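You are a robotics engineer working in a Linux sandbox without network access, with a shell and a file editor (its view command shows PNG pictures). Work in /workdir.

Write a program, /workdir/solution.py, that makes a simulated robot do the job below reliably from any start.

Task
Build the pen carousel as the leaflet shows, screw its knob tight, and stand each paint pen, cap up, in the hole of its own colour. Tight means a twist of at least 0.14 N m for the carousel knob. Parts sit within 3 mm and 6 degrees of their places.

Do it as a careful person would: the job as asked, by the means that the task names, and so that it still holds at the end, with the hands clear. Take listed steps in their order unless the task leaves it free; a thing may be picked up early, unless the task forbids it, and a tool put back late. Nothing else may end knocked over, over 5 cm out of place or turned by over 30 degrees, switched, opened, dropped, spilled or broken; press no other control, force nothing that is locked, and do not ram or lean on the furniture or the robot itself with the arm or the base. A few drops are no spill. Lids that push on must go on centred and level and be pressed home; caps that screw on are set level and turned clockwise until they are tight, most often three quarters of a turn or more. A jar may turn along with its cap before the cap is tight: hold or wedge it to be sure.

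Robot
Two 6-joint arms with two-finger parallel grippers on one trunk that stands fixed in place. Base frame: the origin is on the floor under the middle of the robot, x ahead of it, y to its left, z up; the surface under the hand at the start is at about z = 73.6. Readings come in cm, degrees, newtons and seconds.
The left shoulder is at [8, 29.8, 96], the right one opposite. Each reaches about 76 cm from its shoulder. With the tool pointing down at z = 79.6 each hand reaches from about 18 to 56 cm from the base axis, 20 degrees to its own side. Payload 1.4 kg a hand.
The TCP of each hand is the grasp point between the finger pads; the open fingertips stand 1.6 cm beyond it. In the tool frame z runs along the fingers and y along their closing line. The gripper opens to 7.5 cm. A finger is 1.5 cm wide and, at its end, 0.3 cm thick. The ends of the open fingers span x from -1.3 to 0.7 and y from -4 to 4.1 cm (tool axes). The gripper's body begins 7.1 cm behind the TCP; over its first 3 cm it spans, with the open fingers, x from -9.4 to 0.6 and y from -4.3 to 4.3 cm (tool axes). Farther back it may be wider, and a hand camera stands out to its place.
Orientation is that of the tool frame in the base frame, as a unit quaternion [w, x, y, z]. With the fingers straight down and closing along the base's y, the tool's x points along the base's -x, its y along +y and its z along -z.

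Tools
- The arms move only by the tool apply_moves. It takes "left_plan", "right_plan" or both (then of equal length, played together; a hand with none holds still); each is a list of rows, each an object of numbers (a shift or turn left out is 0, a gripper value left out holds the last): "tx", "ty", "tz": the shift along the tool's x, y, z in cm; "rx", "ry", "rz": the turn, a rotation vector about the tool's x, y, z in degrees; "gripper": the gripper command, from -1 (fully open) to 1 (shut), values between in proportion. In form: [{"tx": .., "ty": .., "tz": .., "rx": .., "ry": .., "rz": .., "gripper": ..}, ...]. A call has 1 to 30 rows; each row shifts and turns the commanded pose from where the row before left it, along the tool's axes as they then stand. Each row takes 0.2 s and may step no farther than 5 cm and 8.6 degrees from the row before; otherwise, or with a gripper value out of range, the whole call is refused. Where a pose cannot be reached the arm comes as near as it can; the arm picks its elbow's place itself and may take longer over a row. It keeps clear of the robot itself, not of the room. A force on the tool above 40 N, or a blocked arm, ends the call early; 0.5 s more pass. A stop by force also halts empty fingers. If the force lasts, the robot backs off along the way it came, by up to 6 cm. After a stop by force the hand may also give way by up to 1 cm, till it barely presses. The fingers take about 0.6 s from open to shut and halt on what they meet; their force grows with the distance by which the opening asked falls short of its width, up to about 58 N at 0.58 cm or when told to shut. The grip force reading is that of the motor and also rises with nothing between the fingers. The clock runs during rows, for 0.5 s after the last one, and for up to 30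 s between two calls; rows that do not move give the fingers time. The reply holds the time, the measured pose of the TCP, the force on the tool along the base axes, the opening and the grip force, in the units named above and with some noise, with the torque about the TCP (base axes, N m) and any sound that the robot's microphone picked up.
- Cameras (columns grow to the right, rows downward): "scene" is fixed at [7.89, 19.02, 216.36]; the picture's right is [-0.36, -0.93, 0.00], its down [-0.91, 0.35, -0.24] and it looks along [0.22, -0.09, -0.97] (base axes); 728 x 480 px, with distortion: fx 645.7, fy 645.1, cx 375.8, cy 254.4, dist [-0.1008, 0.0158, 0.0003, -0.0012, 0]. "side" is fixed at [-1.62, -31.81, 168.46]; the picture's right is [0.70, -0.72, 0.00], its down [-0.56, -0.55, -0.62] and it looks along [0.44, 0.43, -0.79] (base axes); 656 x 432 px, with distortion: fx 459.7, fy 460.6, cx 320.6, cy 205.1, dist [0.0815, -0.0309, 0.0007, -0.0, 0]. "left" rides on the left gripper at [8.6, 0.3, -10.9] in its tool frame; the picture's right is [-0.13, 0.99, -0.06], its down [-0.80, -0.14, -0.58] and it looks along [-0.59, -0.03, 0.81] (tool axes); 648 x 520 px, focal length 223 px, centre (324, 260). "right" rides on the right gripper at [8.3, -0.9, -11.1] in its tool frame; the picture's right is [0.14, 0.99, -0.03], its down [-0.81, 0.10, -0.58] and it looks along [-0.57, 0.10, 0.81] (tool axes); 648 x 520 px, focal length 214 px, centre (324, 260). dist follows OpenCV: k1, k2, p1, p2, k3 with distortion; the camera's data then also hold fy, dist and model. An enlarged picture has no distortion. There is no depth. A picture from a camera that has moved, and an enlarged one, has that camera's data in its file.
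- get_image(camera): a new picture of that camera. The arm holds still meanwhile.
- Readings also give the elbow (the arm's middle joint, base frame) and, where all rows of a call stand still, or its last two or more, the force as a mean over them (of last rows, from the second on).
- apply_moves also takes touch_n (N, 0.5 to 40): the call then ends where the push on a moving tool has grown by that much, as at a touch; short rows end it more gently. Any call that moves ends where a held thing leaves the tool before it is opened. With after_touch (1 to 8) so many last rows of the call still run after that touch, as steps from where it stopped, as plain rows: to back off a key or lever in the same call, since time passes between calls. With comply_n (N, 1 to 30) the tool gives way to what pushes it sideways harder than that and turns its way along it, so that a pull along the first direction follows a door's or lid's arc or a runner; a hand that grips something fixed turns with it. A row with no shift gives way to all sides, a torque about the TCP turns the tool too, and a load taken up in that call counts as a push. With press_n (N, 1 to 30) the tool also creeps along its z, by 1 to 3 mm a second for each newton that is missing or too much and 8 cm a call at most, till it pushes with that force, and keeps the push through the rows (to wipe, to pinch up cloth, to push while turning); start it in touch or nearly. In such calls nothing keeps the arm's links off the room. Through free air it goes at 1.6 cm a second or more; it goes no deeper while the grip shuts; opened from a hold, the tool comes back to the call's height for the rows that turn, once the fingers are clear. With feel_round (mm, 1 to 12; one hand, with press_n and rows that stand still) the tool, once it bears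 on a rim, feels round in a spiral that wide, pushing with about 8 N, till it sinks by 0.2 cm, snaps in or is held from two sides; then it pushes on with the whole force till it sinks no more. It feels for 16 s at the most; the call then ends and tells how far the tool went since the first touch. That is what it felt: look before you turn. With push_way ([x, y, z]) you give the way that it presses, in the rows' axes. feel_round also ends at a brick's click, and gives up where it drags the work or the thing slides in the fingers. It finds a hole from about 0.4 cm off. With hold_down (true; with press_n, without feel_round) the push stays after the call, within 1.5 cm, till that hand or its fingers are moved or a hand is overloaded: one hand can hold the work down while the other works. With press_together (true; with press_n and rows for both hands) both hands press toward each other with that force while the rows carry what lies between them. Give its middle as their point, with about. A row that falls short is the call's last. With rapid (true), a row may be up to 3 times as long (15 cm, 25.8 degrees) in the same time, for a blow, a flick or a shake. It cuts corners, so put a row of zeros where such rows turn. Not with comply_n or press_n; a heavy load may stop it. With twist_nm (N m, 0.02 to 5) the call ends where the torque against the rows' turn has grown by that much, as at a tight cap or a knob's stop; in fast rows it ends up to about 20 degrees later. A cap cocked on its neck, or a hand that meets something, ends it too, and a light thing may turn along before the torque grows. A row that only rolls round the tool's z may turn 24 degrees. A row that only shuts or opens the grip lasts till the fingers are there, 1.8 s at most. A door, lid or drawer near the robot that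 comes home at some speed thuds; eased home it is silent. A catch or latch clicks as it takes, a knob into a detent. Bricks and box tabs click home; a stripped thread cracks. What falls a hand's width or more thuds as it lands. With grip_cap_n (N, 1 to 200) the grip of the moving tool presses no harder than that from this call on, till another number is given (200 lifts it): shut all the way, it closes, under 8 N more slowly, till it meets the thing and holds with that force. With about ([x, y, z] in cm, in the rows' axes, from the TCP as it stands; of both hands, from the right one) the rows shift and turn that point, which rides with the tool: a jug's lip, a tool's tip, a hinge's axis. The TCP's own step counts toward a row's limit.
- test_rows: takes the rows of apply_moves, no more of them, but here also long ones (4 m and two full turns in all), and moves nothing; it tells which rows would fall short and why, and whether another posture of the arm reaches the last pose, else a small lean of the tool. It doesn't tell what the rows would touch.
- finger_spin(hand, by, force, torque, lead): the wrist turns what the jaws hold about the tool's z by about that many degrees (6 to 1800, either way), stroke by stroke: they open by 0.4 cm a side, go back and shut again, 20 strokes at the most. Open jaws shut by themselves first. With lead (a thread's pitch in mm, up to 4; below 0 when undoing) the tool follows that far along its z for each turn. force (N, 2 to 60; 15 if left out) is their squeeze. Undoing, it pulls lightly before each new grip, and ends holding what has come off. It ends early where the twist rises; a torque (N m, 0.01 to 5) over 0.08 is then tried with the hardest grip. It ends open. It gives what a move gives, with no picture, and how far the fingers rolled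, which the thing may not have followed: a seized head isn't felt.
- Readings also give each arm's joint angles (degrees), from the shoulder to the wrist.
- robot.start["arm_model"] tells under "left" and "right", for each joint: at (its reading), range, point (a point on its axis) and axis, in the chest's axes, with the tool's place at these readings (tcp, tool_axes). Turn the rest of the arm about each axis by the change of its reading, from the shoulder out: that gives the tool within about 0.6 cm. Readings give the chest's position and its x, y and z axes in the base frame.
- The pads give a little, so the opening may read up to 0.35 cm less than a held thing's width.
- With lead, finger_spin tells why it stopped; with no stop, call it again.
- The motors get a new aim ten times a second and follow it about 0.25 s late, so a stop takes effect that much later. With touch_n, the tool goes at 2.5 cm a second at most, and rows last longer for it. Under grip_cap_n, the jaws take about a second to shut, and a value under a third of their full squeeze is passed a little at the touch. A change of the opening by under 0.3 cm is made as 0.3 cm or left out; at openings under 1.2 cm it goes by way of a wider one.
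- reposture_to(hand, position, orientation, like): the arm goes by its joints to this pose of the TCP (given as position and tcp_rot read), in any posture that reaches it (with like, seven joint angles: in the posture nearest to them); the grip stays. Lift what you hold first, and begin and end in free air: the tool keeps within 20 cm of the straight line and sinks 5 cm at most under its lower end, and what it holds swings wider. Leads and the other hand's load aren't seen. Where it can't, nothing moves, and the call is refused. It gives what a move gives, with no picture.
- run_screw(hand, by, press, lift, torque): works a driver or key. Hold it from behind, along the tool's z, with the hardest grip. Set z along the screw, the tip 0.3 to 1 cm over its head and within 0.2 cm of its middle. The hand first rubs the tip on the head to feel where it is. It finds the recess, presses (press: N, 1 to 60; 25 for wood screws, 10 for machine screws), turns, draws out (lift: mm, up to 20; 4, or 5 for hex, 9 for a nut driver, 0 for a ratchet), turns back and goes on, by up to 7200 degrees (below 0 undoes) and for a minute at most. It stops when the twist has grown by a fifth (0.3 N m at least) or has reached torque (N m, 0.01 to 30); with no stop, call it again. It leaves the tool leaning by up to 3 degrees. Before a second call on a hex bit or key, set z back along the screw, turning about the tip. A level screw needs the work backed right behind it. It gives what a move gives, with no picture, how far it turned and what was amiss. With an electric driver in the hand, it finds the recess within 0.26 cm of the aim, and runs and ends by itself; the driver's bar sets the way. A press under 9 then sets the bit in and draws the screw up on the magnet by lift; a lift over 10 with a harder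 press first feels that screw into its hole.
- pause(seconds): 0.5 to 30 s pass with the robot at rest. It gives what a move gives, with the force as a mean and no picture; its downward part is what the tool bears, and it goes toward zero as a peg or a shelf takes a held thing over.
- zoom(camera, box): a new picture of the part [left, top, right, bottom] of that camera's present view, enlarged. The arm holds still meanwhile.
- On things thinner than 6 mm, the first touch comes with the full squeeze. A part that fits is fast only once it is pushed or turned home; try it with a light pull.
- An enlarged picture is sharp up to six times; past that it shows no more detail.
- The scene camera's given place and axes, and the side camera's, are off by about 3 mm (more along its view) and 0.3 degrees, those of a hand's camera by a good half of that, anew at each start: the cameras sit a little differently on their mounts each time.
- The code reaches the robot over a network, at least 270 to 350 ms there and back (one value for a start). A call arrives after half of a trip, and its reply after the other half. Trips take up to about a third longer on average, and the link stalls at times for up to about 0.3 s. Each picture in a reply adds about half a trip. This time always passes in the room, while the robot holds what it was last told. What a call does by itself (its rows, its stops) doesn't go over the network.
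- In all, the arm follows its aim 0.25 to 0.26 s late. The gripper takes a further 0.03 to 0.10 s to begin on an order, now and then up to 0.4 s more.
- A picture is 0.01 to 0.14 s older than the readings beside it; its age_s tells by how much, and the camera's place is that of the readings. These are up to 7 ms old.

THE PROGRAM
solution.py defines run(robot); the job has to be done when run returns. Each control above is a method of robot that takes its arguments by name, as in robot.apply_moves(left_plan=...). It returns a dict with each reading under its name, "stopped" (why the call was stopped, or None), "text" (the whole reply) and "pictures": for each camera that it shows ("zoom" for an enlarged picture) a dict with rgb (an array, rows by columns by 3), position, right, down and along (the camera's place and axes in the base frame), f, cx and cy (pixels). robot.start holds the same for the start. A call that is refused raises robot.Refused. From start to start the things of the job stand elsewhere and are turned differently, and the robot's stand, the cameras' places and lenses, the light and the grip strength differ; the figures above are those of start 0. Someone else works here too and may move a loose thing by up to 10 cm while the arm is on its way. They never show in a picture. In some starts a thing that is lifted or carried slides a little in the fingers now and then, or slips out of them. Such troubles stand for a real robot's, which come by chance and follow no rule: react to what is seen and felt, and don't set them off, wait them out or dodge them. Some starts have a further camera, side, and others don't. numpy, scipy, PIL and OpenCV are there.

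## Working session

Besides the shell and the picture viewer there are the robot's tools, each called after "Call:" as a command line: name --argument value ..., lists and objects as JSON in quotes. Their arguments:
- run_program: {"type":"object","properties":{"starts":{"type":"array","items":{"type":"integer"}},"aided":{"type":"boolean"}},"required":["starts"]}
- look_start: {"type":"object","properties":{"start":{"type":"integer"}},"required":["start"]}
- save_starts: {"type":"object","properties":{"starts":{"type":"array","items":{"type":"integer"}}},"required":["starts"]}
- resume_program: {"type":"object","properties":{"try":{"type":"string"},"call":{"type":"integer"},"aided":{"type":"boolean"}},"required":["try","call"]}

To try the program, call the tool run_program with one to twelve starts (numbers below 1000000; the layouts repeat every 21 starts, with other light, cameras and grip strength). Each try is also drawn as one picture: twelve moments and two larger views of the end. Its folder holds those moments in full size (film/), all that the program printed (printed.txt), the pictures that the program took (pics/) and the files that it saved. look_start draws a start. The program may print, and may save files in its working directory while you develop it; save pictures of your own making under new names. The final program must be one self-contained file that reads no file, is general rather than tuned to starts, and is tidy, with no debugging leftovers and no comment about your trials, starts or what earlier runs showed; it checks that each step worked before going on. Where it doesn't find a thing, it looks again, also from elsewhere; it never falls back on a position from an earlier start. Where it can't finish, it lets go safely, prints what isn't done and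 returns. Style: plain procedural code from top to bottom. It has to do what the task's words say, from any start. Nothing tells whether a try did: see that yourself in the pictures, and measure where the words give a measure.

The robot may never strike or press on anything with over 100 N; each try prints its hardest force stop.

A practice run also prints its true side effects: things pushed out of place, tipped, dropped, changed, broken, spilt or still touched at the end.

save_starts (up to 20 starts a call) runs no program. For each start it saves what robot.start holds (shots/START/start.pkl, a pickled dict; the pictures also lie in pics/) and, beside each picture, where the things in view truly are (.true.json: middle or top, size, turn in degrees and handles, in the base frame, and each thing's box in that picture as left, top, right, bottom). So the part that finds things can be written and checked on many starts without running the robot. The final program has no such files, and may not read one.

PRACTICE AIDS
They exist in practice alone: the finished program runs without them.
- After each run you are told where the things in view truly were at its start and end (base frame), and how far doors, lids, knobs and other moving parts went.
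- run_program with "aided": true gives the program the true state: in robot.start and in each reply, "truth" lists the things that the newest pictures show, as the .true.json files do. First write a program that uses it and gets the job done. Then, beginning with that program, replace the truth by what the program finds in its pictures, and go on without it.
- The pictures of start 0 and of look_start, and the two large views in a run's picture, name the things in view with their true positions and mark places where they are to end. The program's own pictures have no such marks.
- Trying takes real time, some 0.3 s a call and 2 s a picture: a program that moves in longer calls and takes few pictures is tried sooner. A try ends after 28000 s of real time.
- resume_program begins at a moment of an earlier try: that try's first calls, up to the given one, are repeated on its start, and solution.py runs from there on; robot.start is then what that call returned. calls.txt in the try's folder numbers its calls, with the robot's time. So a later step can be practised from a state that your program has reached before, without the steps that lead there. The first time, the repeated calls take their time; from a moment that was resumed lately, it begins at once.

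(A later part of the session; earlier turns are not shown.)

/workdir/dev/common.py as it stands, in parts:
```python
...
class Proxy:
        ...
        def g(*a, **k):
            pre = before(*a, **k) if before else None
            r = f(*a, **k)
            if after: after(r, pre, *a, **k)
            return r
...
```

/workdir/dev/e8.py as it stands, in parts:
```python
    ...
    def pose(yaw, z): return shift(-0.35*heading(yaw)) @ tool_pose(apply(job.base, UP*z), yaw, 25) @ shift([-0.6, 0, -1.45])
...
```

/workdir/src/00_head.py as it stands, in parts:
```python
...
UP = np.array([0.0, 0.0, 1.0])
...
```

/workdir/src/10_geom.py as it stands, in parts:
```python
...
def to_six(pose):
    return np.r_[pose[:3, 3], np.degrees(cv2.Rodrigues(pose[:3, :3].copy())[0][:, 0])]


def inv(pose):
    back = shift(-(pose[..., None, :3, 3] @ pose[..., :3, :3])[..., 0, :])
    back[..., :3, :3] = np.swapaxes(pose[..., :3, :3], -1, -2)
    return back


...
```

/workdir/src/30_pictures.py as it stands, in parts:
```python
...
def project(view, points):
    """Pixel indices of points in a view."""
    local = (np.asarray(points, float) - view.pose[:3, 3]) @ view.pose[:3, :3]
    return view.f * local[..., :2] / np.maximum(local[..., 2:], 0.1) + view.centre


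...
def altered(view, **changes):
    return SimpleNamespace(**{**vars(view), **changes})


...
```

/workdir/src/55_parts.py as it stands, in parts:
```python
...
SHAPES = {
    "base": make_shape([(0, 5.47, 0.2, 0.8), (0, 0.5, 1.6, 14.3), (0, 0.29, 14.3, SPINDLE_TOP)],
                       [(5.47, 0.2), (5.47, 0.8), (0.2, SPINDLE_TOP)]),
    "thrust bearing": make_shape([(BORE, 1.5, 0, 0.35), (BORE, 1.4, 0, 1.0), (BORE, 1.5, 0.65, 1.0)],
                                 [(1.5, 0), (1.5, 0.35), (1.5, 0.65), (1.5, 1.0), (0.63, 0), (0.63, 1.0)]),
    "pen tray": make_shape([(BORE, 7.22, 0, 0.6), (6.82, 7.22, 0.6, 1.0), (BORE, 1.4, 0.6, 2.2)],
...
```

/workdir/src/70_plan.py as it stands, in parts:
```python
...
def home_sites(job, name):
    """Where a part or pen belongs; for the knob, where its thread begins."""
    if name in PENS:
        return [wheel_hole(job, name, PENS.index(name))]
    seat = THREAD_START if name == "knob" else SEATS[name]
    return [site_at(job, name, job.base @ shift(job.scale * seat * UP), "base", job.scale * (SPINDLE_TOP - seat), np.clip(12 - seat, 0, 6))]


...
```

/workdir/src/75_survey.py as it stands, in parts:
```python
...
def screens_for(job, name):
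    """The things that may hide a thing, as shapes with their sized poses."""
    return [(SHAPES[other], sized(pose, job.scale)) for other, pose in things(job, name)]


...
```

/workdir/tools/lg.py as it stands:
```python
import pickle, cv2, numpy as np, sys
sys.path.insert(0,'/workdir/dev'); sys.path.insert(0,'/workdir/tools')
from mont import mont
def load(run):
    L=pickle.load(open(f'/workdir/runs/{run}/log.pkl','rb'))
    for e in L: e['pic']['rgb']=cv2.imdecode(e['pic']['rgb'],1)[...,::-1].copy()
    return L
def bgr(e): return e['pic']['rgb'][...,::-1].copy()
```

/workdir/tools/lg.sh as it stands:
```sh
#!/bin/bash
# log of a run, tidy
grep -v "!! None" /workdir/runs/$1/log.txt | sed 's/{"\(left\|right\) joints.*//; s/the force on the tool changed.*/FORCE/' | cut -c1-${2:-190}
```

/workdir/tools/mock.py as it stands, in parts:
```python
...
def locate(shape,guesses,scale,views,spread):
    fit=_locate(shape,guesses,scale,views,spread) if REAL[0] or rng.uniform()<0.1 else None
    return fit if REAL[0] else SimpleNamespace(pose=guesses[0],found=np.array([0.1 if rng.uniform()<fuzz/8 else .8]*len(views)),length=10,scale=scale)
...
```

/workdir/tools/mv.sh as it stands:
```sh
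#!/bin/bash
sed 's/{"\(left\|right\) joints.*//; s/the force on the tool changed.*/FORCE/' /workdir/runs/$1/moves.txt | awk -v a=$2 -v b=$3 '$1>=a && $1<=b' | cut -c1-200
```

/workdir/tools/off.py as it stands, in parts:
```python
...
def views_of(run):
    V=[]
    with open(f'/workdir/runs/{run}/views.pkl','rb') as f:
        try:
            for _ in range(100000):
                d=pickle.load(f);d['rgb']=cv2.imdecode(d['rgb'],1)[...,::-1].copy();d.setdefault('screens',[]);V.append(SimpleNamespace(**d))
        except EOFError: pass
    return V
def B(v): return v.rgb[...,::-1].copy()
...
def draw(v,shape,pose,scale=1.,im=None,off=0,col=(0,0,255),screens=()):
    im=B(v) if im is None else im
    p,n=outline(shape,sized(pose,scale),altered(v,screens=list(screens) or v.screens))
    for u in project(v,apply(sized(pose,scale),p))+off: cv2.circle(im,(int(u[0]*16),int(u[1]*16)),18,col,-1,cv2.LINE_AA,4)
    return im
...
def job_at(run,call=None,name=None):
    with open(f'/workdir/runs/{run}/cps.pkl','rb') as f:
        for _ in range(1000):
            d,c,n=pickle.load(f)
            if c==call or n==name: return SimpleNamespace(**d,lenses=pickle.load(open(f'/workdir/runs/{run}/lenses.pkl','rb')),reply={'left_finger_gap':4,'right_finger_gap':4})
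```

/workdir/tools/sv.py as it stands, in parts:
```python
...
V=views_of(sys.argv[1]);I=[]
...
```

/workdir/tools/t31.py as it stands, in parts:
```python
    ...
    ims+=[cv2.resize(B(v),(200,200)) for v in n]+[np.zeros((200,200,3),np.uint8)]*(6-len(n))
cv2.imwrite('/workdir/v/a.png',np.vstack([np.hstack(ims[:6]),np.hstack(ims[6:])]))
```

View /workdir/runs/023_start65/film.png

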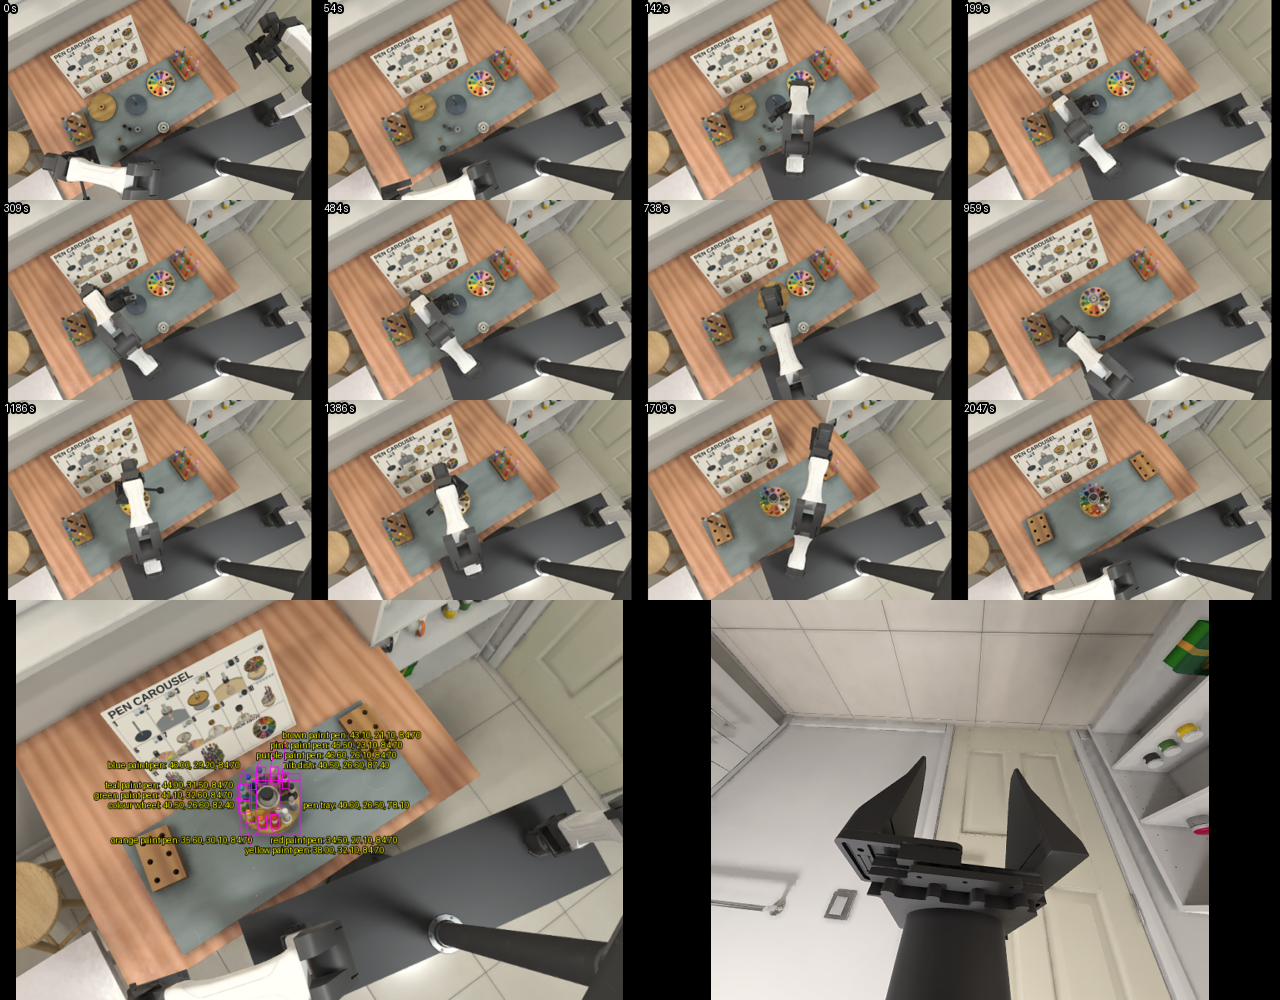

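```bash
cd /workdir; tools/lg.sh 023_start65 150 | sed -n 2,50p | grep -v "grip\|GRIP"; tools/lg.sh 023_start66 160 | grep -A14 "BRING green" | grep -v "grip\|GRIP"
```

```text
[67 v37] survey True (array([40.22, 26.35, 74.32, -0.06,  0.23, 10.8 ]), np.float64(1.055), array([14. , 38.9, 19.9, 39. ]), [])
[67 v37] BRING thrust bearing home_sites
[67 v37]  plan ('left', -35, 0.9, 0.8, 'base', array([40.23, 26.35, 76.01]))
[72 v39]   sighted thrust bearing l [0.72 0.7 ] moved [-0.17  0.34  0.55] [-0.37 -1.14 -0.  ] truth d[-0.36  0.15  0.65] tilt 0
[88 v41]   lowered 5 [0.01 0.17 0.06]
[91 v42]   sighted thrust bearing l [0.71] moved [0.01 0.26 0.53] [-0.15  0.56  0.02] truth d[-0.36  0.12  0.57] tilt 0
[91 v42]  plan ('left', -35, 1.7, 0.9, 'base', array([40.23, 26.35, 76.01]))
[96 v44]   sighted thrust bearing l [0.75 0.74] moved [ 0.12 -0.51 -0.05] [-0.59  0.2  -0.  ] truth d[-0.24 -0.39  0.52] tilt 0
[113 v46]   lowered 5 [-0.01  0.18 -0.07]
[116 v47]   sighted thrust bearing l [0.74] moved [-0.02  0.23  0.58] [2.56 0.53 0.01] truth d[-0.29  0.09  0.61] tilt 0
[116 v47]  plan ('left', -40, 2.1, 0.8, 'base', array([40.23, 26.35, 76.01]))
[120 v49]   sighted thrust bearing l [0.75 0.73] moved [ 0.07  0.01 -0.07] [-1.5  -0.53  0.  ] truth d[-0.22  0.09  0.55] tilt 0
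[137 v51]   lowered 5 [ 0.08 -0.1   0.02]
[140 v52]   sighted thrust bearing l [0.71] moved [ 0.11 -0.19  0.49] [ 0.08 -2.3   0.01] truth d[-0.16 -0.44  0.53] tilt 0
[140 v52]  plan ('left', -40, 2.3, 0.7, 'base', array([40.23, 26.35, 76.01]))
[144 v54]   sighted thrust bearing l [0.73 0.7 ] moved [-0.01  0.01  0.01] [ 0.41 -0.7  -0.02] truth d[-0.17 -0.43  0.53] tilt 0
[161 v56]   lowered 5 [ 0.08 -0.14 -0.02]
[164 v57]   sighted thrust bearing l [0.73] moved [ 0.08 -0.22  0.5 ] [-0.14 -0.48  0.  ] truth d[-0.19 -0.36  0.53] tilt 0
[164 v57]  plan ('left', -35, 1.8, 0.8, 'base', array([40.23, 26.35, 76.01]))
[169 v59]   sighted thrust bearing l [0.73 0.73] moved [-0.14  0.5   0.03] [-0.04  0.45  0.01] truth d[-0.33  0.14  0.57] tilt 0
[185 v61]   lowered 5 [-0.01  0.2   0.01]
[188 v62]   sighted thrust bearing l [0.74] moved [0.04 0.28 0.58] [-2.49 -1.09 -0.04] truth d[-0.34  0.14  0.61] tilt 0
[188 v62]  plan ('left', -40, 2.0, 0.8, 'base', array([40.23, 26.35, 76.01]))
[192 v64]   sighted thrust bearing l [0.75 0.76] moved [-0.02 -0.02 -0.01] [0.48 0.83 0.03] truth d[-0.36  0.12  0.6 ] tilt 0
[210 v66]   lowered 5 [ 0.08 -0.12 -0.07]
[213 v67]   sighted thrust bearing l [0.72] moved [ 0.06 -0.18  0.49] [0.14 0.76 0.  ] truth d[-0.21 -0.33  0.52] tilt 0
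[213 v67]  plan ('left', -35, 1.9, 0.8, 'base', array([40.23, 26.35, 76.01]))
[218 v69]   sighted thrust bearing l [0.72 0.73] moved [-0.1   0.54  0.06] [ 0.44 -0.26  0.  ] truth d[-0.31  0.21  0.59] tilt 0
[234 v71]   lowered 5 [-0.    0.16 -0.27]
[237 v72]   sighted thrust bearing l [0.72] moved [-0.07  0.25  0.56] [ 1.5  -0.91  0.01] truth d[-0.34  0.1   0.6 ] tilt 0
[237 v72]  plan ('left', -35, 1.6, 1.1, 'base', array([40.23, 26.35, 76.01]))
[242 v74]   sighted thrust bearing l [0.73 0.71] moved [ 0.12 -0.55 -0.09] [ 0.34 -0.2   0.01] truth d[-0.22 -0.45  0.51] tilt 0
[259 v76]   lowered 5 [ 0.03  0.24 -0.03]
[424 v97] BRING green pen home_sites
[424 v97]  plan ('right', 50, 0.0, 1.0, 'colour wheel', array([44.15, 13.86, 77.8 ]))
[430 v99]   sighted green pen r [0.81 0.71] moved [-0.15  0.21 -0.03] [ 0.4  -0.97 -0.  ] truth d[ 0.15  0.   -0.15] tilt 0
[436 v100]   sighted colour wheel s [0.7] moved [-0.09  0.14 -0.28] [0.   0.   2.21] truth d[ 0.32 -0.03 -0.27] tilt 0
[436 v100]   wheel turned 2.21
[442 v102]   sighted colour wheel r [0.62] moved [ 0.06  0.08 -0.02] [0.   0.   0.08] truth d[ 0.48 -0.09 -0.01] tilt 0
[450 v102]   eased 5 [ 0.06 -0.02 -0.06]
[453 v102]   lowered 3 [ 0.15  0.02 -0.03]
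[456 v103]   sighted green pen r [0.72] moved [ 0.01  0.12 -0.1 ] [ 0.16  0.42 -0.  ] truth d[ 0.41 -0.1  -0.18] tilt 0
[456 v103]  plan ('left', 40, 0.0, 1.8, 'colour wheel', array([45.23, 25.7 , 77.78]))
[463 v105]   sighted green pen l [0.72 0.75] moved [-0.13  0.06  0.04] [-1.38 -1.13  0.  ] truth d[ 0.27 -0.04 -0.14] tilt 0
[469 v106]   sighted colour wheel s [0.76] moved [-0.09  0.13 -0.22] [-0.   -0.   -0.95] truth d[ 0.32 -0.04 -0.21] tilt 0
[469 v106]   wheel turned -0.95
```

```bash
cd /workdir/tools; export OPENBLAS_NUM_THREADS=1; cat sv.py; cat > sv2.py <<'EOF'
# usage: sv2.py cols scale RUN:i,j,k ...
from off import *
ims=[]
for a in sys.argv[3:]:
    r,ii=a.split(':'); V=views_of(r)
    for i in ii.split(','):
        im=cv2.resize(B(V[int(i)]),(648,520)); cv2.putText(im,f'{r[-2:]}:{i}',(5,40),0,1.3,(0,0,255),3); ims.append(cv2.resize(im,None,fx=float(sys.argv[2]),fy=float(sys.argv[2]),interpolation=cv2.INTER_AREA))
c=int(sys.argv[1]); ims+=[0*ims[0]]*(-len(ims)%c)
cv2.imwrite('/workdir/v/a.png',np.vstack([np.hstack(ims[i:i+c]) for i in range(0,len(ims),c)]))
EOF
python3 sv2.py 4 0.45 023_start65:140,141,152,153 023_start80:73,74,89,90 023_start70:198,199,242 023_start80:145
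```

```text
from off import *
V=views_of(sys.argv[1]);I=[]
for a in sys.argv[4:]:
    I+=list(range(int(a.split('-')[0]),int(a.split('-')[-1])+1))
ims=[]
for i in I:
    im=B(V[i]);im=np.ascontiguousarray(im[::-1,::-1]) if V[i].camera in SIDE else im
    cv2.putText(im,f'{i} {V[i].camera[0]}',(5,40),0,1.3,(0,0,255),3);ims.append(cv2.resize(im,(648,520)))
mont(ims,'../v/a.png',int(sys.argv[2]),float(sys.argv[3]))
```

View /workdir/v/a.png

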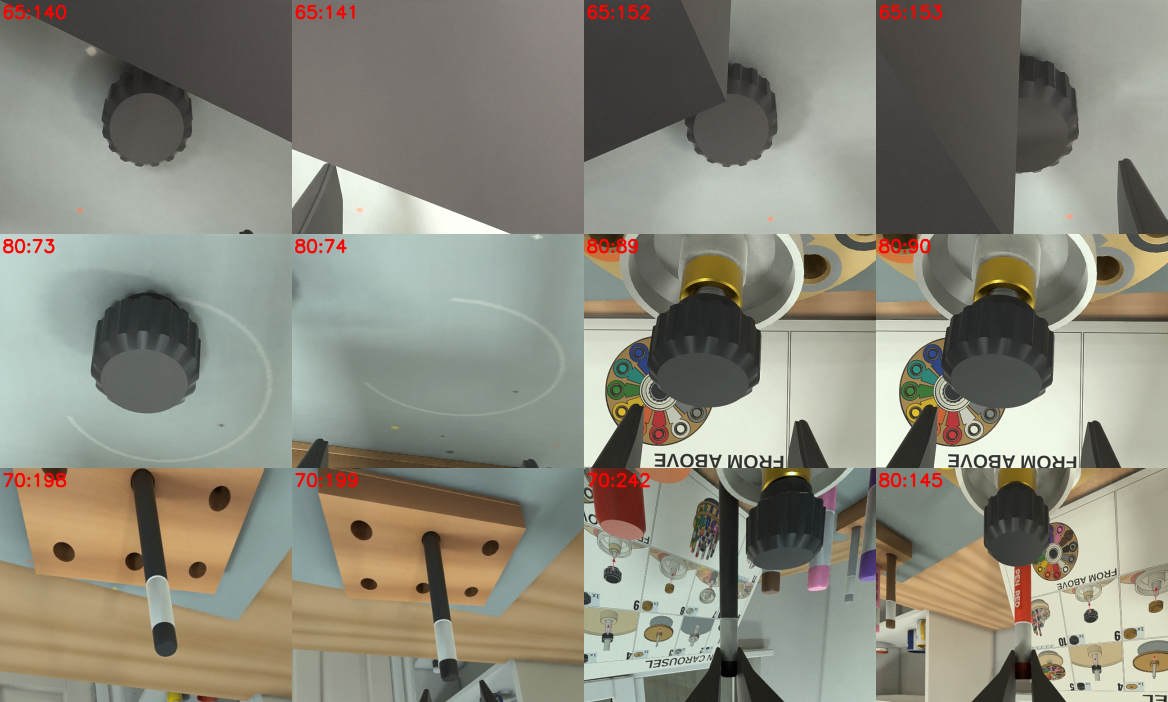

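```bash
cd /workdir; tools/lg.sh 023_start70 150 | grep -A2 "BRING black"; tools/mv.sh 023_start70 711 717; echo; tools/lg.sh 023_start80 150 | grep -A12 "SEARCH knob False (arr" | cut -c1-130;  tools/mv.sh 023_start80 265 277; echo; tools/lg.sh 023_start69 150 | grep -A4 "BRING knob"; tools/mv.sh 023_start69 241 246
```

```text
[712 v197] BRING black pen home_sites
[712 v197]  plan ('left', 40, 0.0, 3.0, 'colour wheel', array([48.78, 20.95, 79.38]))
[716 v199]   UNSEEN black pen l [0.75 0.07] moved [ 0.4  -0.09  0.12] [-0.22 -0.25 -0.  ] 
711 l 3  [46.41, 22.97, 98.18] lag [ 0.1  -0.12  0.36] F [0.5, 0.3, -0.4] M [-0.03, -0.02, -0.01] gap 1.99 0.0   
713 l 18  [51.45, -10.43, 99.32] lag [-0.18 -0.09 -0.16] F [-1.77, 0.98, -0.43] M [-0.05, 0.03, 0.02] gap 3.18 0.1   
715 l 4  [51.36, -10.56, 93.39] lag [-0.16 -0.16  0.57] F [-0.2, -0.6, -0.1] M [0.03, 0.02, 0.02] gap 3.18 0.0   
717 l 30  [37.54, 47.77, 103.05] lag [0.13 0.02 0.08] F [1.2, 0.9, 0.3] M [-0.02, 0.03, 0.03] gap 3.18 0.1   

[252 v84]  SEARCH knob False (array([ 35.95, -34.47,  74.74]), array([-0.01,  0.01,  1.  ]), '')
[252 v84]  plan ('right', 25, 0.0, 3.0, 'base', array([48.11,  0.92, 89.02]))
[256 v86]   sighted knob r [0.55 0.56] moved [ 0.18  0.02 -0.17] [ 0.51  0.28 -0.  ] 
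[263 v87]   grip [0.57 0.57 0.61 0.57] [11.2 10.9 12.1 11.2] moved [0.18 0.17 0.04] [ 0.33 -0.07 -0.29] gap 2.77 
[265 v88]   grip [0.62 0.61 0.61 0.6 ] [23.1 23.4 21.6 22.2] moved [-0.01 -0.    0.  ] [-0.26  0.14 -0.48] gap 2.77 
[268 v88]   lowered 1 [0.02 0.05 0.05]
[274 v89]   UNSEEN knob r [0.14] moved [0.17 0.18 0.36] [-0.85 -1.59  0.01] 
[276 v90]   UNSEEN knob r [0.18] moved [0.11 0.16 0.28] [ 1.32 -1.   -0.  ] 
[289 v100]  SEARCH knob False False
[353 v138]  SEARCH knob True (array([48.15,  0.93, 88.78]), array([-0.02,  0.01,  1.  ]), '')
[353 v138] done knob tries 5 cpu 103.48 wall 976.69 MB 274
[432 v138]   !! stopped in row 14 (left hand): the torque grew by the amount asked; the commanded pose is now the measured one {'s
[443 v138]   final twist 0.26 20
266 r 2 {'touch_n': 6} [47.46, 0.13, 91.66] lag [ 0.18 -0.03  0.31] F [0.7, 0.8, 0.0] M [-0.01, 0.03, -0.03] gap 2.77 17.8 [-0.07 -0.02  0.23]  
267 r 1 {'touch_n': 6} [47.58, -0.0, 91.59] lag [0.16 0.05 0.2 ] F [0.3, 0.1, -0.3] M [-0.01, 0.01, -0.02] gap 2.77 17.9 [-0.   -0.08  0.16]  
268 r 3 {'touch_n': 5} [47.62, 0.07, 90.79] lag [ 0.1  -0.02  0.16] F [0.1, -0.8, -1.0] M [0.0, 0.03, 0.02] gap 2.77 17.3 [0.01 0.07 0.05]  
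269 r 3  [47.59, 0.02, 90.52] lag [ 0.13  0.03 -0.48] F [-0.8, -2.1, 3.6] M [0.01, 0.03, -0.01] gap 2.77 18.2   
270 r 9  [47.42, 0.32, 90.56] lag [ 0.08 -0.14 -0.43] F [-3.6, -2.4, 0.6] M [-0.07, -0.01, 0.1] gap 2.77 17.3   
271 r 1  [47.42, 0.31, 90.63] lag [ 0.09 -0.13 -0.05] F [-0.3, -1.1, -2.6] M [-0.04, -0.04, -0.01] gap 2.74 17.5   
272 r 2  [47.48, 0.35, 90.7] lag [ 0.03 -0.17 -0.12] F [-1.32, -1.4, -0.89] M [0.01, 0.02, 0.0] gap 3.66 0.0   
273 r 2  [47.62, 0.16, 93.27] lag [-0.05  0.04 -0.01] F [-1.5, -1.0, -0.7] M [0.0, -0.01, -0.01] gap 3.66 0.1   
275 r 1  [47.63, 0.16, 93.3] lag [-0.06  0.04 -0.04] F [-0.13, -0.78, -0.12] M [-0.01, 0.02, -0.03] gap 3.66 0.0   
277 r 1  [47.63, 0.16, 93.3] lag [-0.06  0.04 -0.04] F [-0.62, -0.6, -0.01] M [0.0, 0.01, 0.03] gap 3.66 0.0   

[236 v72] BRING knob home_sites
[236 v72]  plan ('right', 35, 0.0, 1.7, 'base', array([47.75,  1.72, 88.84]))
[240 v74]   sighted knob r [0.57 0.57] moved [ 0.03 -0.06 -0.01] [-0.65 -0.52  0.02] 
[246 v74]   NO PICK gap 1.01
[257 v84]  SEARCH knob False (array([ 47.51, -23.25,  74.48]), array([-0.01, -0.  ,  1.  ]), '')
241 r 1 {'touch_n': 6} [41.75, -25.89, 78.74] lag [ 0.02 -0.19  0.01] F [0.4, -0.2, 1.2] M [-0.03, 0.02, 0.02] gap 4.76 0.1   
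242 r 4 {'touch_n': 6} [41.71, -25.95, 76.77] lag [ 0.07 -0.18  0.07] F [0.2, -0.4, -0.1] M [-0.03, 0.01, -0.02] gap 4.76 0.0 [-0.03  0.    0.41]  
243 r 1 {'touch_n': 6} [41.73, -26.0, 76.49] lag [ 0.09 -0.18  0.02] F [0.4, 0.2, 0.6] M [-0.01, 0.03, -0.01] gap 4.76 0.0 [-0.02  0.02  0.13]  
244 r 2 {'grip_cap_n': 20} [41.78, -26.01, 76.49] lag [ 0.04 -0.17  0.02] F [0.09, 0.02, 0.15] M [0.03, 0.03, -0.03] gap 0.0 0.0   
245 r 2  [41.66, -25.97, 76.46] lag [ 0.16 -0.21  0.05] F [-0.75, -0.28, 0.18] M [-0.01, 0.03, 0.01] gap 1.01 0.1   
246 r 3  [41.61, -26.09, 81.17] lag [ 0.25 -0.09  0.31] F [-1.0, 1.3, -0.9] M [0.02, -0.02, -0.01] gap 1.01 0.0   
```

```bash
cd /workdir/tools; export OPENBLAS_NUM_THREADS=1; cat > t50.py <<'EOF'
from off import *
ims=[]
job=job_at('023_start70',712);V=views_of('023_start70');n='black pen';g=job.poses.pop(n);W=[altered(v,screens=screens_for(job,n)) for v in V[198:200]]
for k in range(4):
    f=locate(SHAPES[n],[g],job.scale,W,[.35,.35,.2,.7,.7,0,0]);print(f.found,(f.pose-g)[:3,3],f.score)
for w in W:
    f=locate(SHAPES[n],[g],job.scale,[w],[.35,.35,.2,.7,.7,0,0]);print(f.found,to_six(inv(g)@f.pose),f.score,w.play); ims.append(draw(w,SHAPES[n],g,job.scale))
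job=job_at('023_start80',276) or job_at('023_start80',277);V=views_of('023_start80');n='knob';g=home_sites(job,n)[0].pose
w=altered(V[89],screens=screens_for(job,n));ims.append(draw(w,SHAPES[n],g,job.scale))
for s in (.08,.2,.4):
    f=locate(SHAPES[n],[g],job.scale,[w],[s,s,.25,1,1,0,0]);print(f.found,(f.pose-g)[:3,3],f.score)
cv2.imwrite('../v/a.png',cv2.resize(np.hstack(ims),None,fx=.6,fy=.6,interpolation=cv2.INTER_AREA))
EOF
sed -i 's/job=job_at(.023_start80.,276) or job_at(.023_start80.,277)/job=job_at("023_start80",277)/' t50.py; python3 t50.py
```

```text
[0.76 0.07] [0.3  0.05 0.04] 0.3973067570477724
[0.75 0.07] [0.31 0.04 0.04] 0.41180833987891674
[0.74 0.07] [ 0.37 -0.05  0.11] 0.4072093702852726
[0.75 0.07] [0.31 0.04 0.03] 0.40335591696202755
[0.75] [ 0.3  -0.08  0.09  1.32  0.24  0.02] 0.7692413926124573 -1.0
[0.63] [ 0.08 -0.31  0.14 -0.57 -0.23 -0.  ] 0.5739549398422241 -1.0
[0.17] [0.17 0.19 0.4 ] 0.09935050457715988
[0.56] [-0.28 -0.54  0.19] 0.5094571709632874
[0.56] [-0.28 -0.56  0.19] 0.5027509331703186
```

View /workdir/v/a.png

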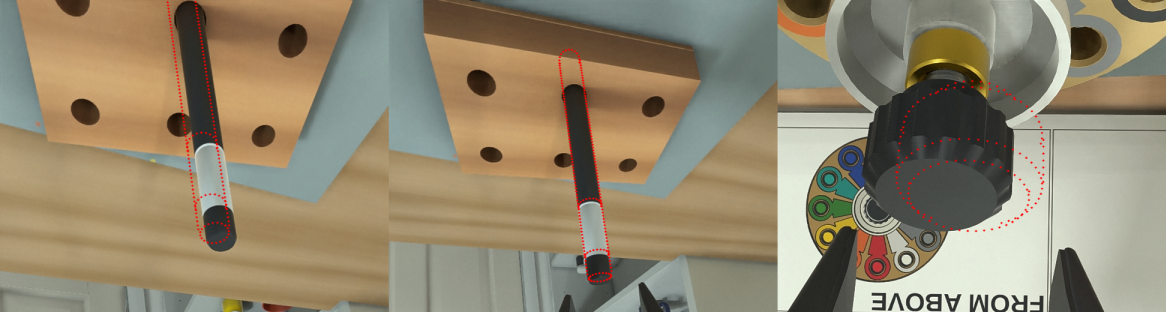

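```bash
cd /workdir; tools/lg.sh 023_start65 150 | grep -A19 "BRING grey" | cut -c1-150; for a in "70 118 129" "76 119 130"; do set -- $a; tools/lg.sh 023_start$1 150 | grep -A2 "BRING short"; tools/mv.sh 023_start$1 $2 $3 | sed 's/M \[[^]]*\]//' | head -8; done; tools/lg.sh 023_start70 150 | grep -A1 "SEARCH short" | grep plan;  tools/lg.sh 023_start76 150 | grep -A1 "SEARCH short" | grep plan; cd tools; python3 sv2.py 4 0.45 023_start65:264,266,268,270 023_start70:49,101 023_start76:49,99
```

```text
[997 v259] BRING grey pen home_sites
[997 v259]  plan ('left', 50, 0.0, 3.0, 'colour wheel', array([36.37, 21.64, 77.72]))
[1001 v261]   sighted grey pen l [0.8  0.71] moved [-0.23  0.28  0.22] [0.76 0.4  0.  ] 
[1008 v262]   sighted colour wheel s [0.68] moved [ 0.12 -0.02 -0.3 ] [-0.   -0.   -0.05] truth d[-0.12 -0.16 -0.15] tilt 0
[1008 v262]   wheel turned -0.05
[1010 v263]   GRIP [0.64 0.65 0.65 0.65] [18.2 19.  19.2 20.2] moved [-0.18 -0.03  0.24] [0.88 1.04 0.79] gap 1.23 
[1013 v264]   grip [0.64 0.64 0.71 0.66] [40.  39.1 41.6 40.6] moved [-0.08  0.04 -0.  ] [0.2  0.56 0.31] gap 1.23 
[1013 v264]   sighted colour wheel l [0.56] moved [0.03 0.02 0.05] [-0.  -0.  -0.1] truth d[-0.22 -0.12  0.2 ] tilt 0
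[1020 v264]   MISSED 5 [ 0.53 -0.17  0.48]
[1023 v265]   grip [0.64 0.62 0.64 0.71] [20.5 21.  22.2 22.2] moved [-0.1   0.04  0.  ] [0.94 0.48 0.76] gap 1.23 
[1026 v266]   grip [0.64 0.64 0.72 0.71] [41.2 41.9 42.5 43.8] moved [ 0.01 -0.   -0.  ] [0.12 0.02 0.13] gap 1.23 
[1026 v266]   sighted colour wheel l [0.56] moved [0.13 0.04 0.03] [0.   0.   1.28] truth d[-0.11 -0.2   0.18] tilt 0
[1032 v266]   MISSED 5 [ 0.59 -0.29  0.48]
[1035 v267]   grip [0.71 0.73 0.73 0.72] [20.7 20.9 22.  20.7] moved [ 0.09 -0.06  0.01] [-0.93  0.49 -0.9 ] gap 1.23 
[1038 v268]   grip [0.71 0.72 0.73 0.73] [40.3 41.9 43.9 41.5] moved [ 0.01 -0.    0.  ] [ 0.63 -1.44  0.33] gap 1.23 
[1038 v268]   sighted colour wheel l [0.55] moved [0.14 0.06 0.06] [-0.01 -0.01  2.77] truth d[-0.11 -0.18  0.21] tilt 0
[1044 v268]   MISSED 4 [ 0.48 -0.23  0.46]
[1047 v269]   grip [0.75 0.76 0.74 0.74] [21.9 21.9 21.9 21.7] moved [ 0.27 -0.09  0.  ] [-1.11 -0.18 -0.88] gap 1.23 
[1050 v270]   grip [0.76 0.76 0.76 0.76] [42.6 45.9 44.8 43.1] moved [ 0.2  -0.06  0.  ] [-0.45 -0.89 -0.42] gap 1.23 
[1050 v270]   sighted colour wheel l [0.54] moved [0.15 0.08 0.02] [0.01 0.   1.33] truth d[-0.1  -0.16  0.17] tilt 0
[116 v47] BRING short spacer home_sites
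[116 v47]  plan ('right', 40, 0.4, 3.0, 'base', array([44.11, 17.94, 80.96]))
[123 v49]   sighted short spacer r [0.81 0.81] moved [ 0.27  0.25 -0.32] [-1.09  0.34  0.  ] truth d[-0.27 -0.03  0.13] tilt 0
118 l 4  [6.97, 56.34, 102.12] lag [-0.02 -0.    0.21] F [-0.21, 0.03, -0.59]  gap 3.46 0.1   
119 r 30  [29.41, -7.88, 93.5] lag [0.07 0.05 0.09] F [0.3, -0.4, 0.2]  gap 3.99 0.1   
120 r 3  [29.32, -7.77, 85.53] lag [-0.01 -0.02 -0.14] F [0.1, -0.4, 0.2]  gap 3.99 0.2   
122 r 4  [29.22, -7.77, 80.39] lag [-0.06  0.03 -0.17] F [0.6, -0.4, -0.3]  gap 3.99 0.0   
124 r 2 {'touch_n': 6} [29.43, -7.64, 79.03] lag [-0.01  0.18 -0.01] F [-0.3, 0.4, -1.1]  gap 3.99 0.0   
125 r 4 {'touch_n': 6} [29.68, -7.19, 77.65] lag [-0.27 -0.13 -0.56] F [0.6, 1.1, 0.5]  gap 3.99 0.0 [0.28 0.27 1.02] stopped in row 4 (right hand): FORCE
126 r 1  [29.44, -7.38, 79.39] lag [0.28 0.18 0.25] F [1.0, 0.0, -1.7]  gap 3.99 0.1   
127 r 1 {'touch_n': 6} [29.35, -7.55, 79.2] lag [ 0.07  0.09 -0.18] F [-0.6, -0.1, -0.2]  gap 3.99 0.1   
[117 v47] BRING short spacer home_sites
[117 v47]  plan ('right', 45, 2.3, 2.4, 'base', array([50.79,  6.49, 78.93]))
[121 v49]   sighted short spacer r [0.76 0.76] moved [0.05 0.02 0.04] [ 0.17 -0.86 -0.01] truth d[ 0.17  0.38 -0.13] tilt 0
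120 r 4  [39.23, -34.5, 77.45] lag [-0.48 -0.26  0.17] F [0.1, 0.9, 1.1]  gap 3.88 0.0   
122 r 1 {'touch_n': 6} [39.3, -34.38, 76.52] lag [-0.51 -0.3   0.21] F [0.0, 0.3, 1.2]  gap 3.88 0.0   
123 r 4 {'touch_n': 6} [39.77, -34.39, 75.3] lag [-1.38 -0.49 -0.33] F [0.1, -0.2, 2.5]  gap 3.88 0.1 [0.95 0.24 1.  ]  
124 r 3 {'touch_n': 6} [40.19, -34.64, 75.21] lag [-2.4  -0.51 -1.04] F [-0.3, 0.4, 5.2]  gap 3.88 0.1 [1.37 0.08 0.92]  
125 r 2 {'touch_n': 6} [40.28, -34.74, 75.17] lag [-0.69  0.04 -0.69] F [0.5, 0.1, 6.4]  gap 3.88 0.1 [ 1.45 -0.03  0.89]  
126 r 2 {'touch_n': 6} [40.49, -34.75, 75.14] lag [-1.5   0.07 -1.37] F [0.5, -0.8, 9.3]  gap 3.88 0.0 [ 1.64 -0.05  0.87]  
127 r 2  [38.21, -34.38, 75.19] lag [ 0.79 -0.3   0.6 ] F [1.3, -0.7, 3.4]  gap 3.88 0.0   
128 r 1 {'touch_n': 6} [37.25, -34.8, 75.35] lag [1.53 0.06 1.38] F [1.5, -1.2, 0.0]  gap 3.88 0.0   
[141 v59]  plan ('right', 40, 0.5, 3.0, 'base', array([44.11, 17.94, 80.96]))
[218 v99]  plan ('left', -20, 0.8, 1.4, 'base', array([44.11, 17.94, 80.96]))
[205 v97]  plan ('right', 35, 2.6, 0.7, 'base', array([50.79,  6.49, 78.93]))
```

View /workdir/v/a.png

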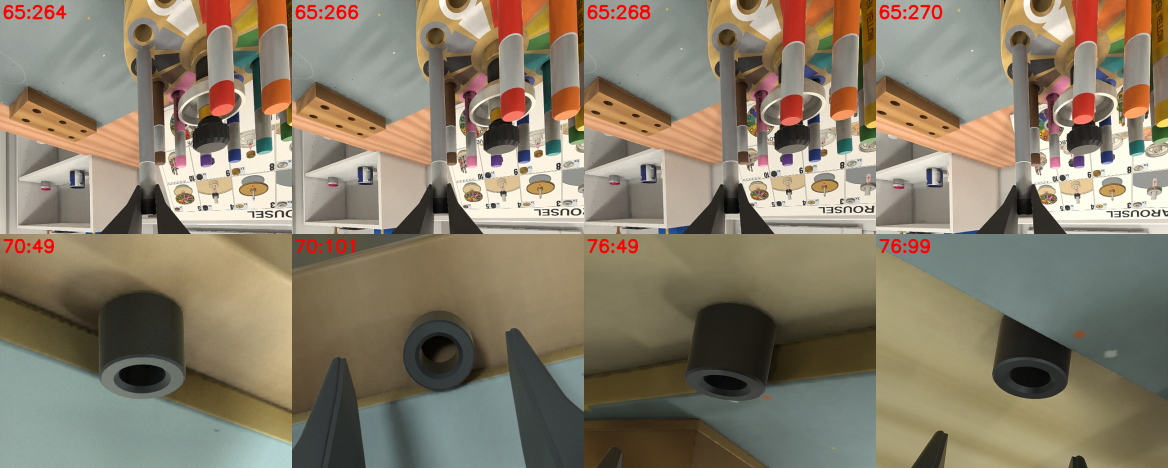

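```bash
cd /workdir; tools/mv.sh 023_start65 1011 1020 | sed 's/M \[[^]]*\]//; s/{.touch_n.: .}//' ; tools/mv.sh 023_start65 1051 1060 | sed 's/M \[[^]]*\]//; s/{.touch_n.: .}//'; for s in 69:black 75:green 76:pink; do tools/lg.sh 023_start${s%:*} 175 | grep -A13 "BRING ${s#*:}" | grep -i "plan\|grip\|MISSED\|eased" | sed 's/\[0\.[^]]*\] \[[^]]*\] moved/moved/'; done; cd tools; cat > t51.py <<'EOF'
from off import *
ims=[]
job=job_at('023_start65',997);V=views_of('023_start65');n='grey pen';g=home_sites(job,n)[0]
for i in (264,266,268,270):
    v=V[i];c=project(v,g.pose[:3,3]+(g.entry+0.6)*UP).astype(int);im=cv2.getRectSubPix(B(v),(100,130),(float(c[0]),float(c[1])+10));ims.append(cv2.resize(im,None,fx=3,fy=3,interpolation=cv2.INTER_CUBIC))
cv2.imwrite('../v/a.png',np.hstack(ims))
EOF
python3 t51.py
```

```text
1011 l 11  [36.04, 22.1, 96.76] lag [0.2  0.02 0.1 ] F [0.4, 0.6, 0.8]  gap 1.23 19.1   
1012 l 2  [36.35, 22.07, 96.14] lag [0.08 0.04 0.09] F [-0.4, -0.5, 0.5]  gap 1.23 19.4 [ 0.06 -0.04  0.17]  
1014 l 1  [36.32, 22.08, 95.73] lag [0.06 0.04 0.04] F [0.8, -0.3, -0.7]  gap 1.23 18.7 [ 0.01 -0.04  0.16]  
1015 l 1  [36.28, 22.07, 95.63] lag [0.1  0.09 0.01] F [0.0, 0.3, 0.7]  gap 1.23 19.0 [-0.03 -0.05  0.06]  
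1016 l 1  [36.23, 22.14, 95.41] lag [ 0.16  0.03 -0.02] F [-0.3, -0.5, 0.4]  gap 1.23 18.8 [-0.1   0.05  0.79]  
1017 l 1  [36.36, 22.09, 95.3] lag [ 0.08  0.07 -0.16] F [-0.5, 0.3, -0.4]  gap 1.23 18.8 [ 0.14 -0.04  0.69]  
1018 l 1  [36.41, 21.99, 95.25] lag [-0.04  0.17 -0.36] F [-0.2, 0.1, 0.0]  gap 1.23 19.3 [ 0.25 -0.13  0.64]  
1019 l 1  [36.48, 22.05, 95.11] lag [-0.2   0.15 -0.47] F [-0.2, -0.2, 0.6]  gap 1.23 18.9 [ 0.41 -0.03  0.51]  
1020 l 1  [36.56, 22.04, 95.08] lag [-0.36  0.22 -0.69] F [0.5, 0.3, 1.9]  gap 1.23 18.7 [ 0.53 -0.16  0.48]  
1051 l 2  [36.42, 21.94, 95.51] lag [0.07 0.05 0.1 ] F [-0.1, -0.6, 0.3]  gap 1.23 18.8 [ 0.08 -0.02  0.01]  
1052 l 1  [36.31, 21.93, 95.26] lag [0.14 0.07 0.1 ] F [-0.5, 0.4, 1.1]  gap 1.23 19.5 [-0.05 -0.03  0.7 ]  
1053 l 1  [36.39, 22.06, 95.1] lag [ 0.08 -0.05  0.  ] F [-0.1, -0.3, -0.3]  gap 1.23 18.6 [0.06 0.11 0.55]  
1054 l 1  [36.41, 21.9, 94.97] lag [ 0.03  0.05 -0.12] F [0.2, 1.4, 1.4]  gap 1.23 18.8 [ 0.13 -0.11  0.42]  
1055 l 1  [36.31, 21.88, 94.65] lag [ 0.06  0.09 -0.05] F [1.2, -0.1, 0.3]  gap 1.23 18.9 [ 0.05 -0.05  0.1 ]  
1056 l 1  [36.32, 21.94, 94.32] lag [0.03 0.05 0.03] F [-0.1, -0.7, -0.1]  gap 1.23 18.8 [ 0.    0.01 -0.23]  
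1057 l 3  [36.34, 21.94, 93.53] lag [-0.    0.05 -0.08] F [-0.5, 1.4, -0.2]  gap 1.23 18.7 [ 0.04 -0.04  3.08]  
1058 l 5  [36.33, 21.91, 91.6] lag [-0.01  0.08  0.04] F [0.2, -0.2, -0.1]  gap 1.23 18.6 [ 0.05 -0.02  1.16]  
1059 l 3  [36.33, 22.0, 90.41] lag [-0.01 -0.01  0.08] F [-0.9, -1.1, 0.4]  gap 1.23 18.5 [ 0.06  0.11 -0.03]  
1060 l 2  [36.31, 21.97, 90.42] lag [0.01 0.02 0.07] F [-0.03, 0.09, -0.06]  gap 2.13 0.0   
[643 v145]  plan ('left', 45, 0.0, 1.2, 'colour wheel', array([51.03, -2.59, 77.63]))
[658 v149]   grip moved [ 0.47 -0.4   0.11] [ 0.89 -1.63  0.96] gap 1.08 
[662 v150]   grip moved [-0.33  0.24  0.05] [ 0.03  0.22 -0.16] gap 1.08 
[668 v150]   MISSED 4 [ 0.51 -0.24  0.61]
[671 v151]   grip moved [ 0.31 -0.23 -0.  ] [-0.83 -1.21 -1.04] gap 1.08 
[674 v152]   grip moved [-0.02  0.01  0.04] [ 0.97 -1.3   0.93] gap 1.08 
[681 v152]   eased 4 [ 0.07 -0.03  0.08]
[590 v163]  plan ('left', 70, 0.2, 3.0, 'colour wheel', array([43.29,  4.98, 78.66]))
[602 v167]   grip moved [0.04 0.05 0.08] [-1.52  1.16 -0.4 ] gap 1.1 truth d[ 0.12 -0.1   0.47] tilt 0
[605 v168]   GRIP moved [-0.17  0.11 -0.02] [-1.04  0.68 -0.21] gap 1.1 truth d[ 0.06 -0.02  0.36] tilt 1
[611 v168]   MISSED 5 [ 0.24 -0.23  0.46]
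[614 v169]   GRIP moved [ 0.17 -0.2   0.04] [ 0.42 -1.19  0.22] gap 1.1 truth d[ 0.25 -0.22  0.42] tilt 0
[617 v170]   grip moved [-0.16  0.17 -0.  ] [0.73 1.25 0.25] gap 1.1 truth d[ 0.29 -0.09  0.42] tilt 1
[623 v170]   eased 4 [-0.03  0.01  0.01]
[657 v171]  plan ('left', 50, 0.0, 2.4, 'colour wheel', array([54.41,  2.28, 77.37]))
[669 v175]   grip moved [ 0.61 -0.26  0.04] [ 1.64 -1.51  1.33] gap 1.09 truth d[ 0.26  0.42 -0.07] tilt 1
[672 v176]   grip moved [-0.23  0.15 -0.  ] [-0.18  1.37 -0.04] gap 1.09 truth d[ 0.21  0.32 -0.16] tilt 1
[680 v176]   MISSED 5 [ 0.2  -0.11  0.29]
[683 v177]   grip moved [0.03 0.01 0.  ] [-0.5  -0.32 -0.28] gap 1.12 truth d[ 0.31  0.42 -0.04] tilt 1
[686 v178]   grip moved [-0.09  0.08 -0.  ] [-0.89  0.8  -0.62] gap 1.12 truth d[ 0.22  0.33 -0.11] tilt 1
[691 v178]   eased 4 [0.02 0.   0.08]
```

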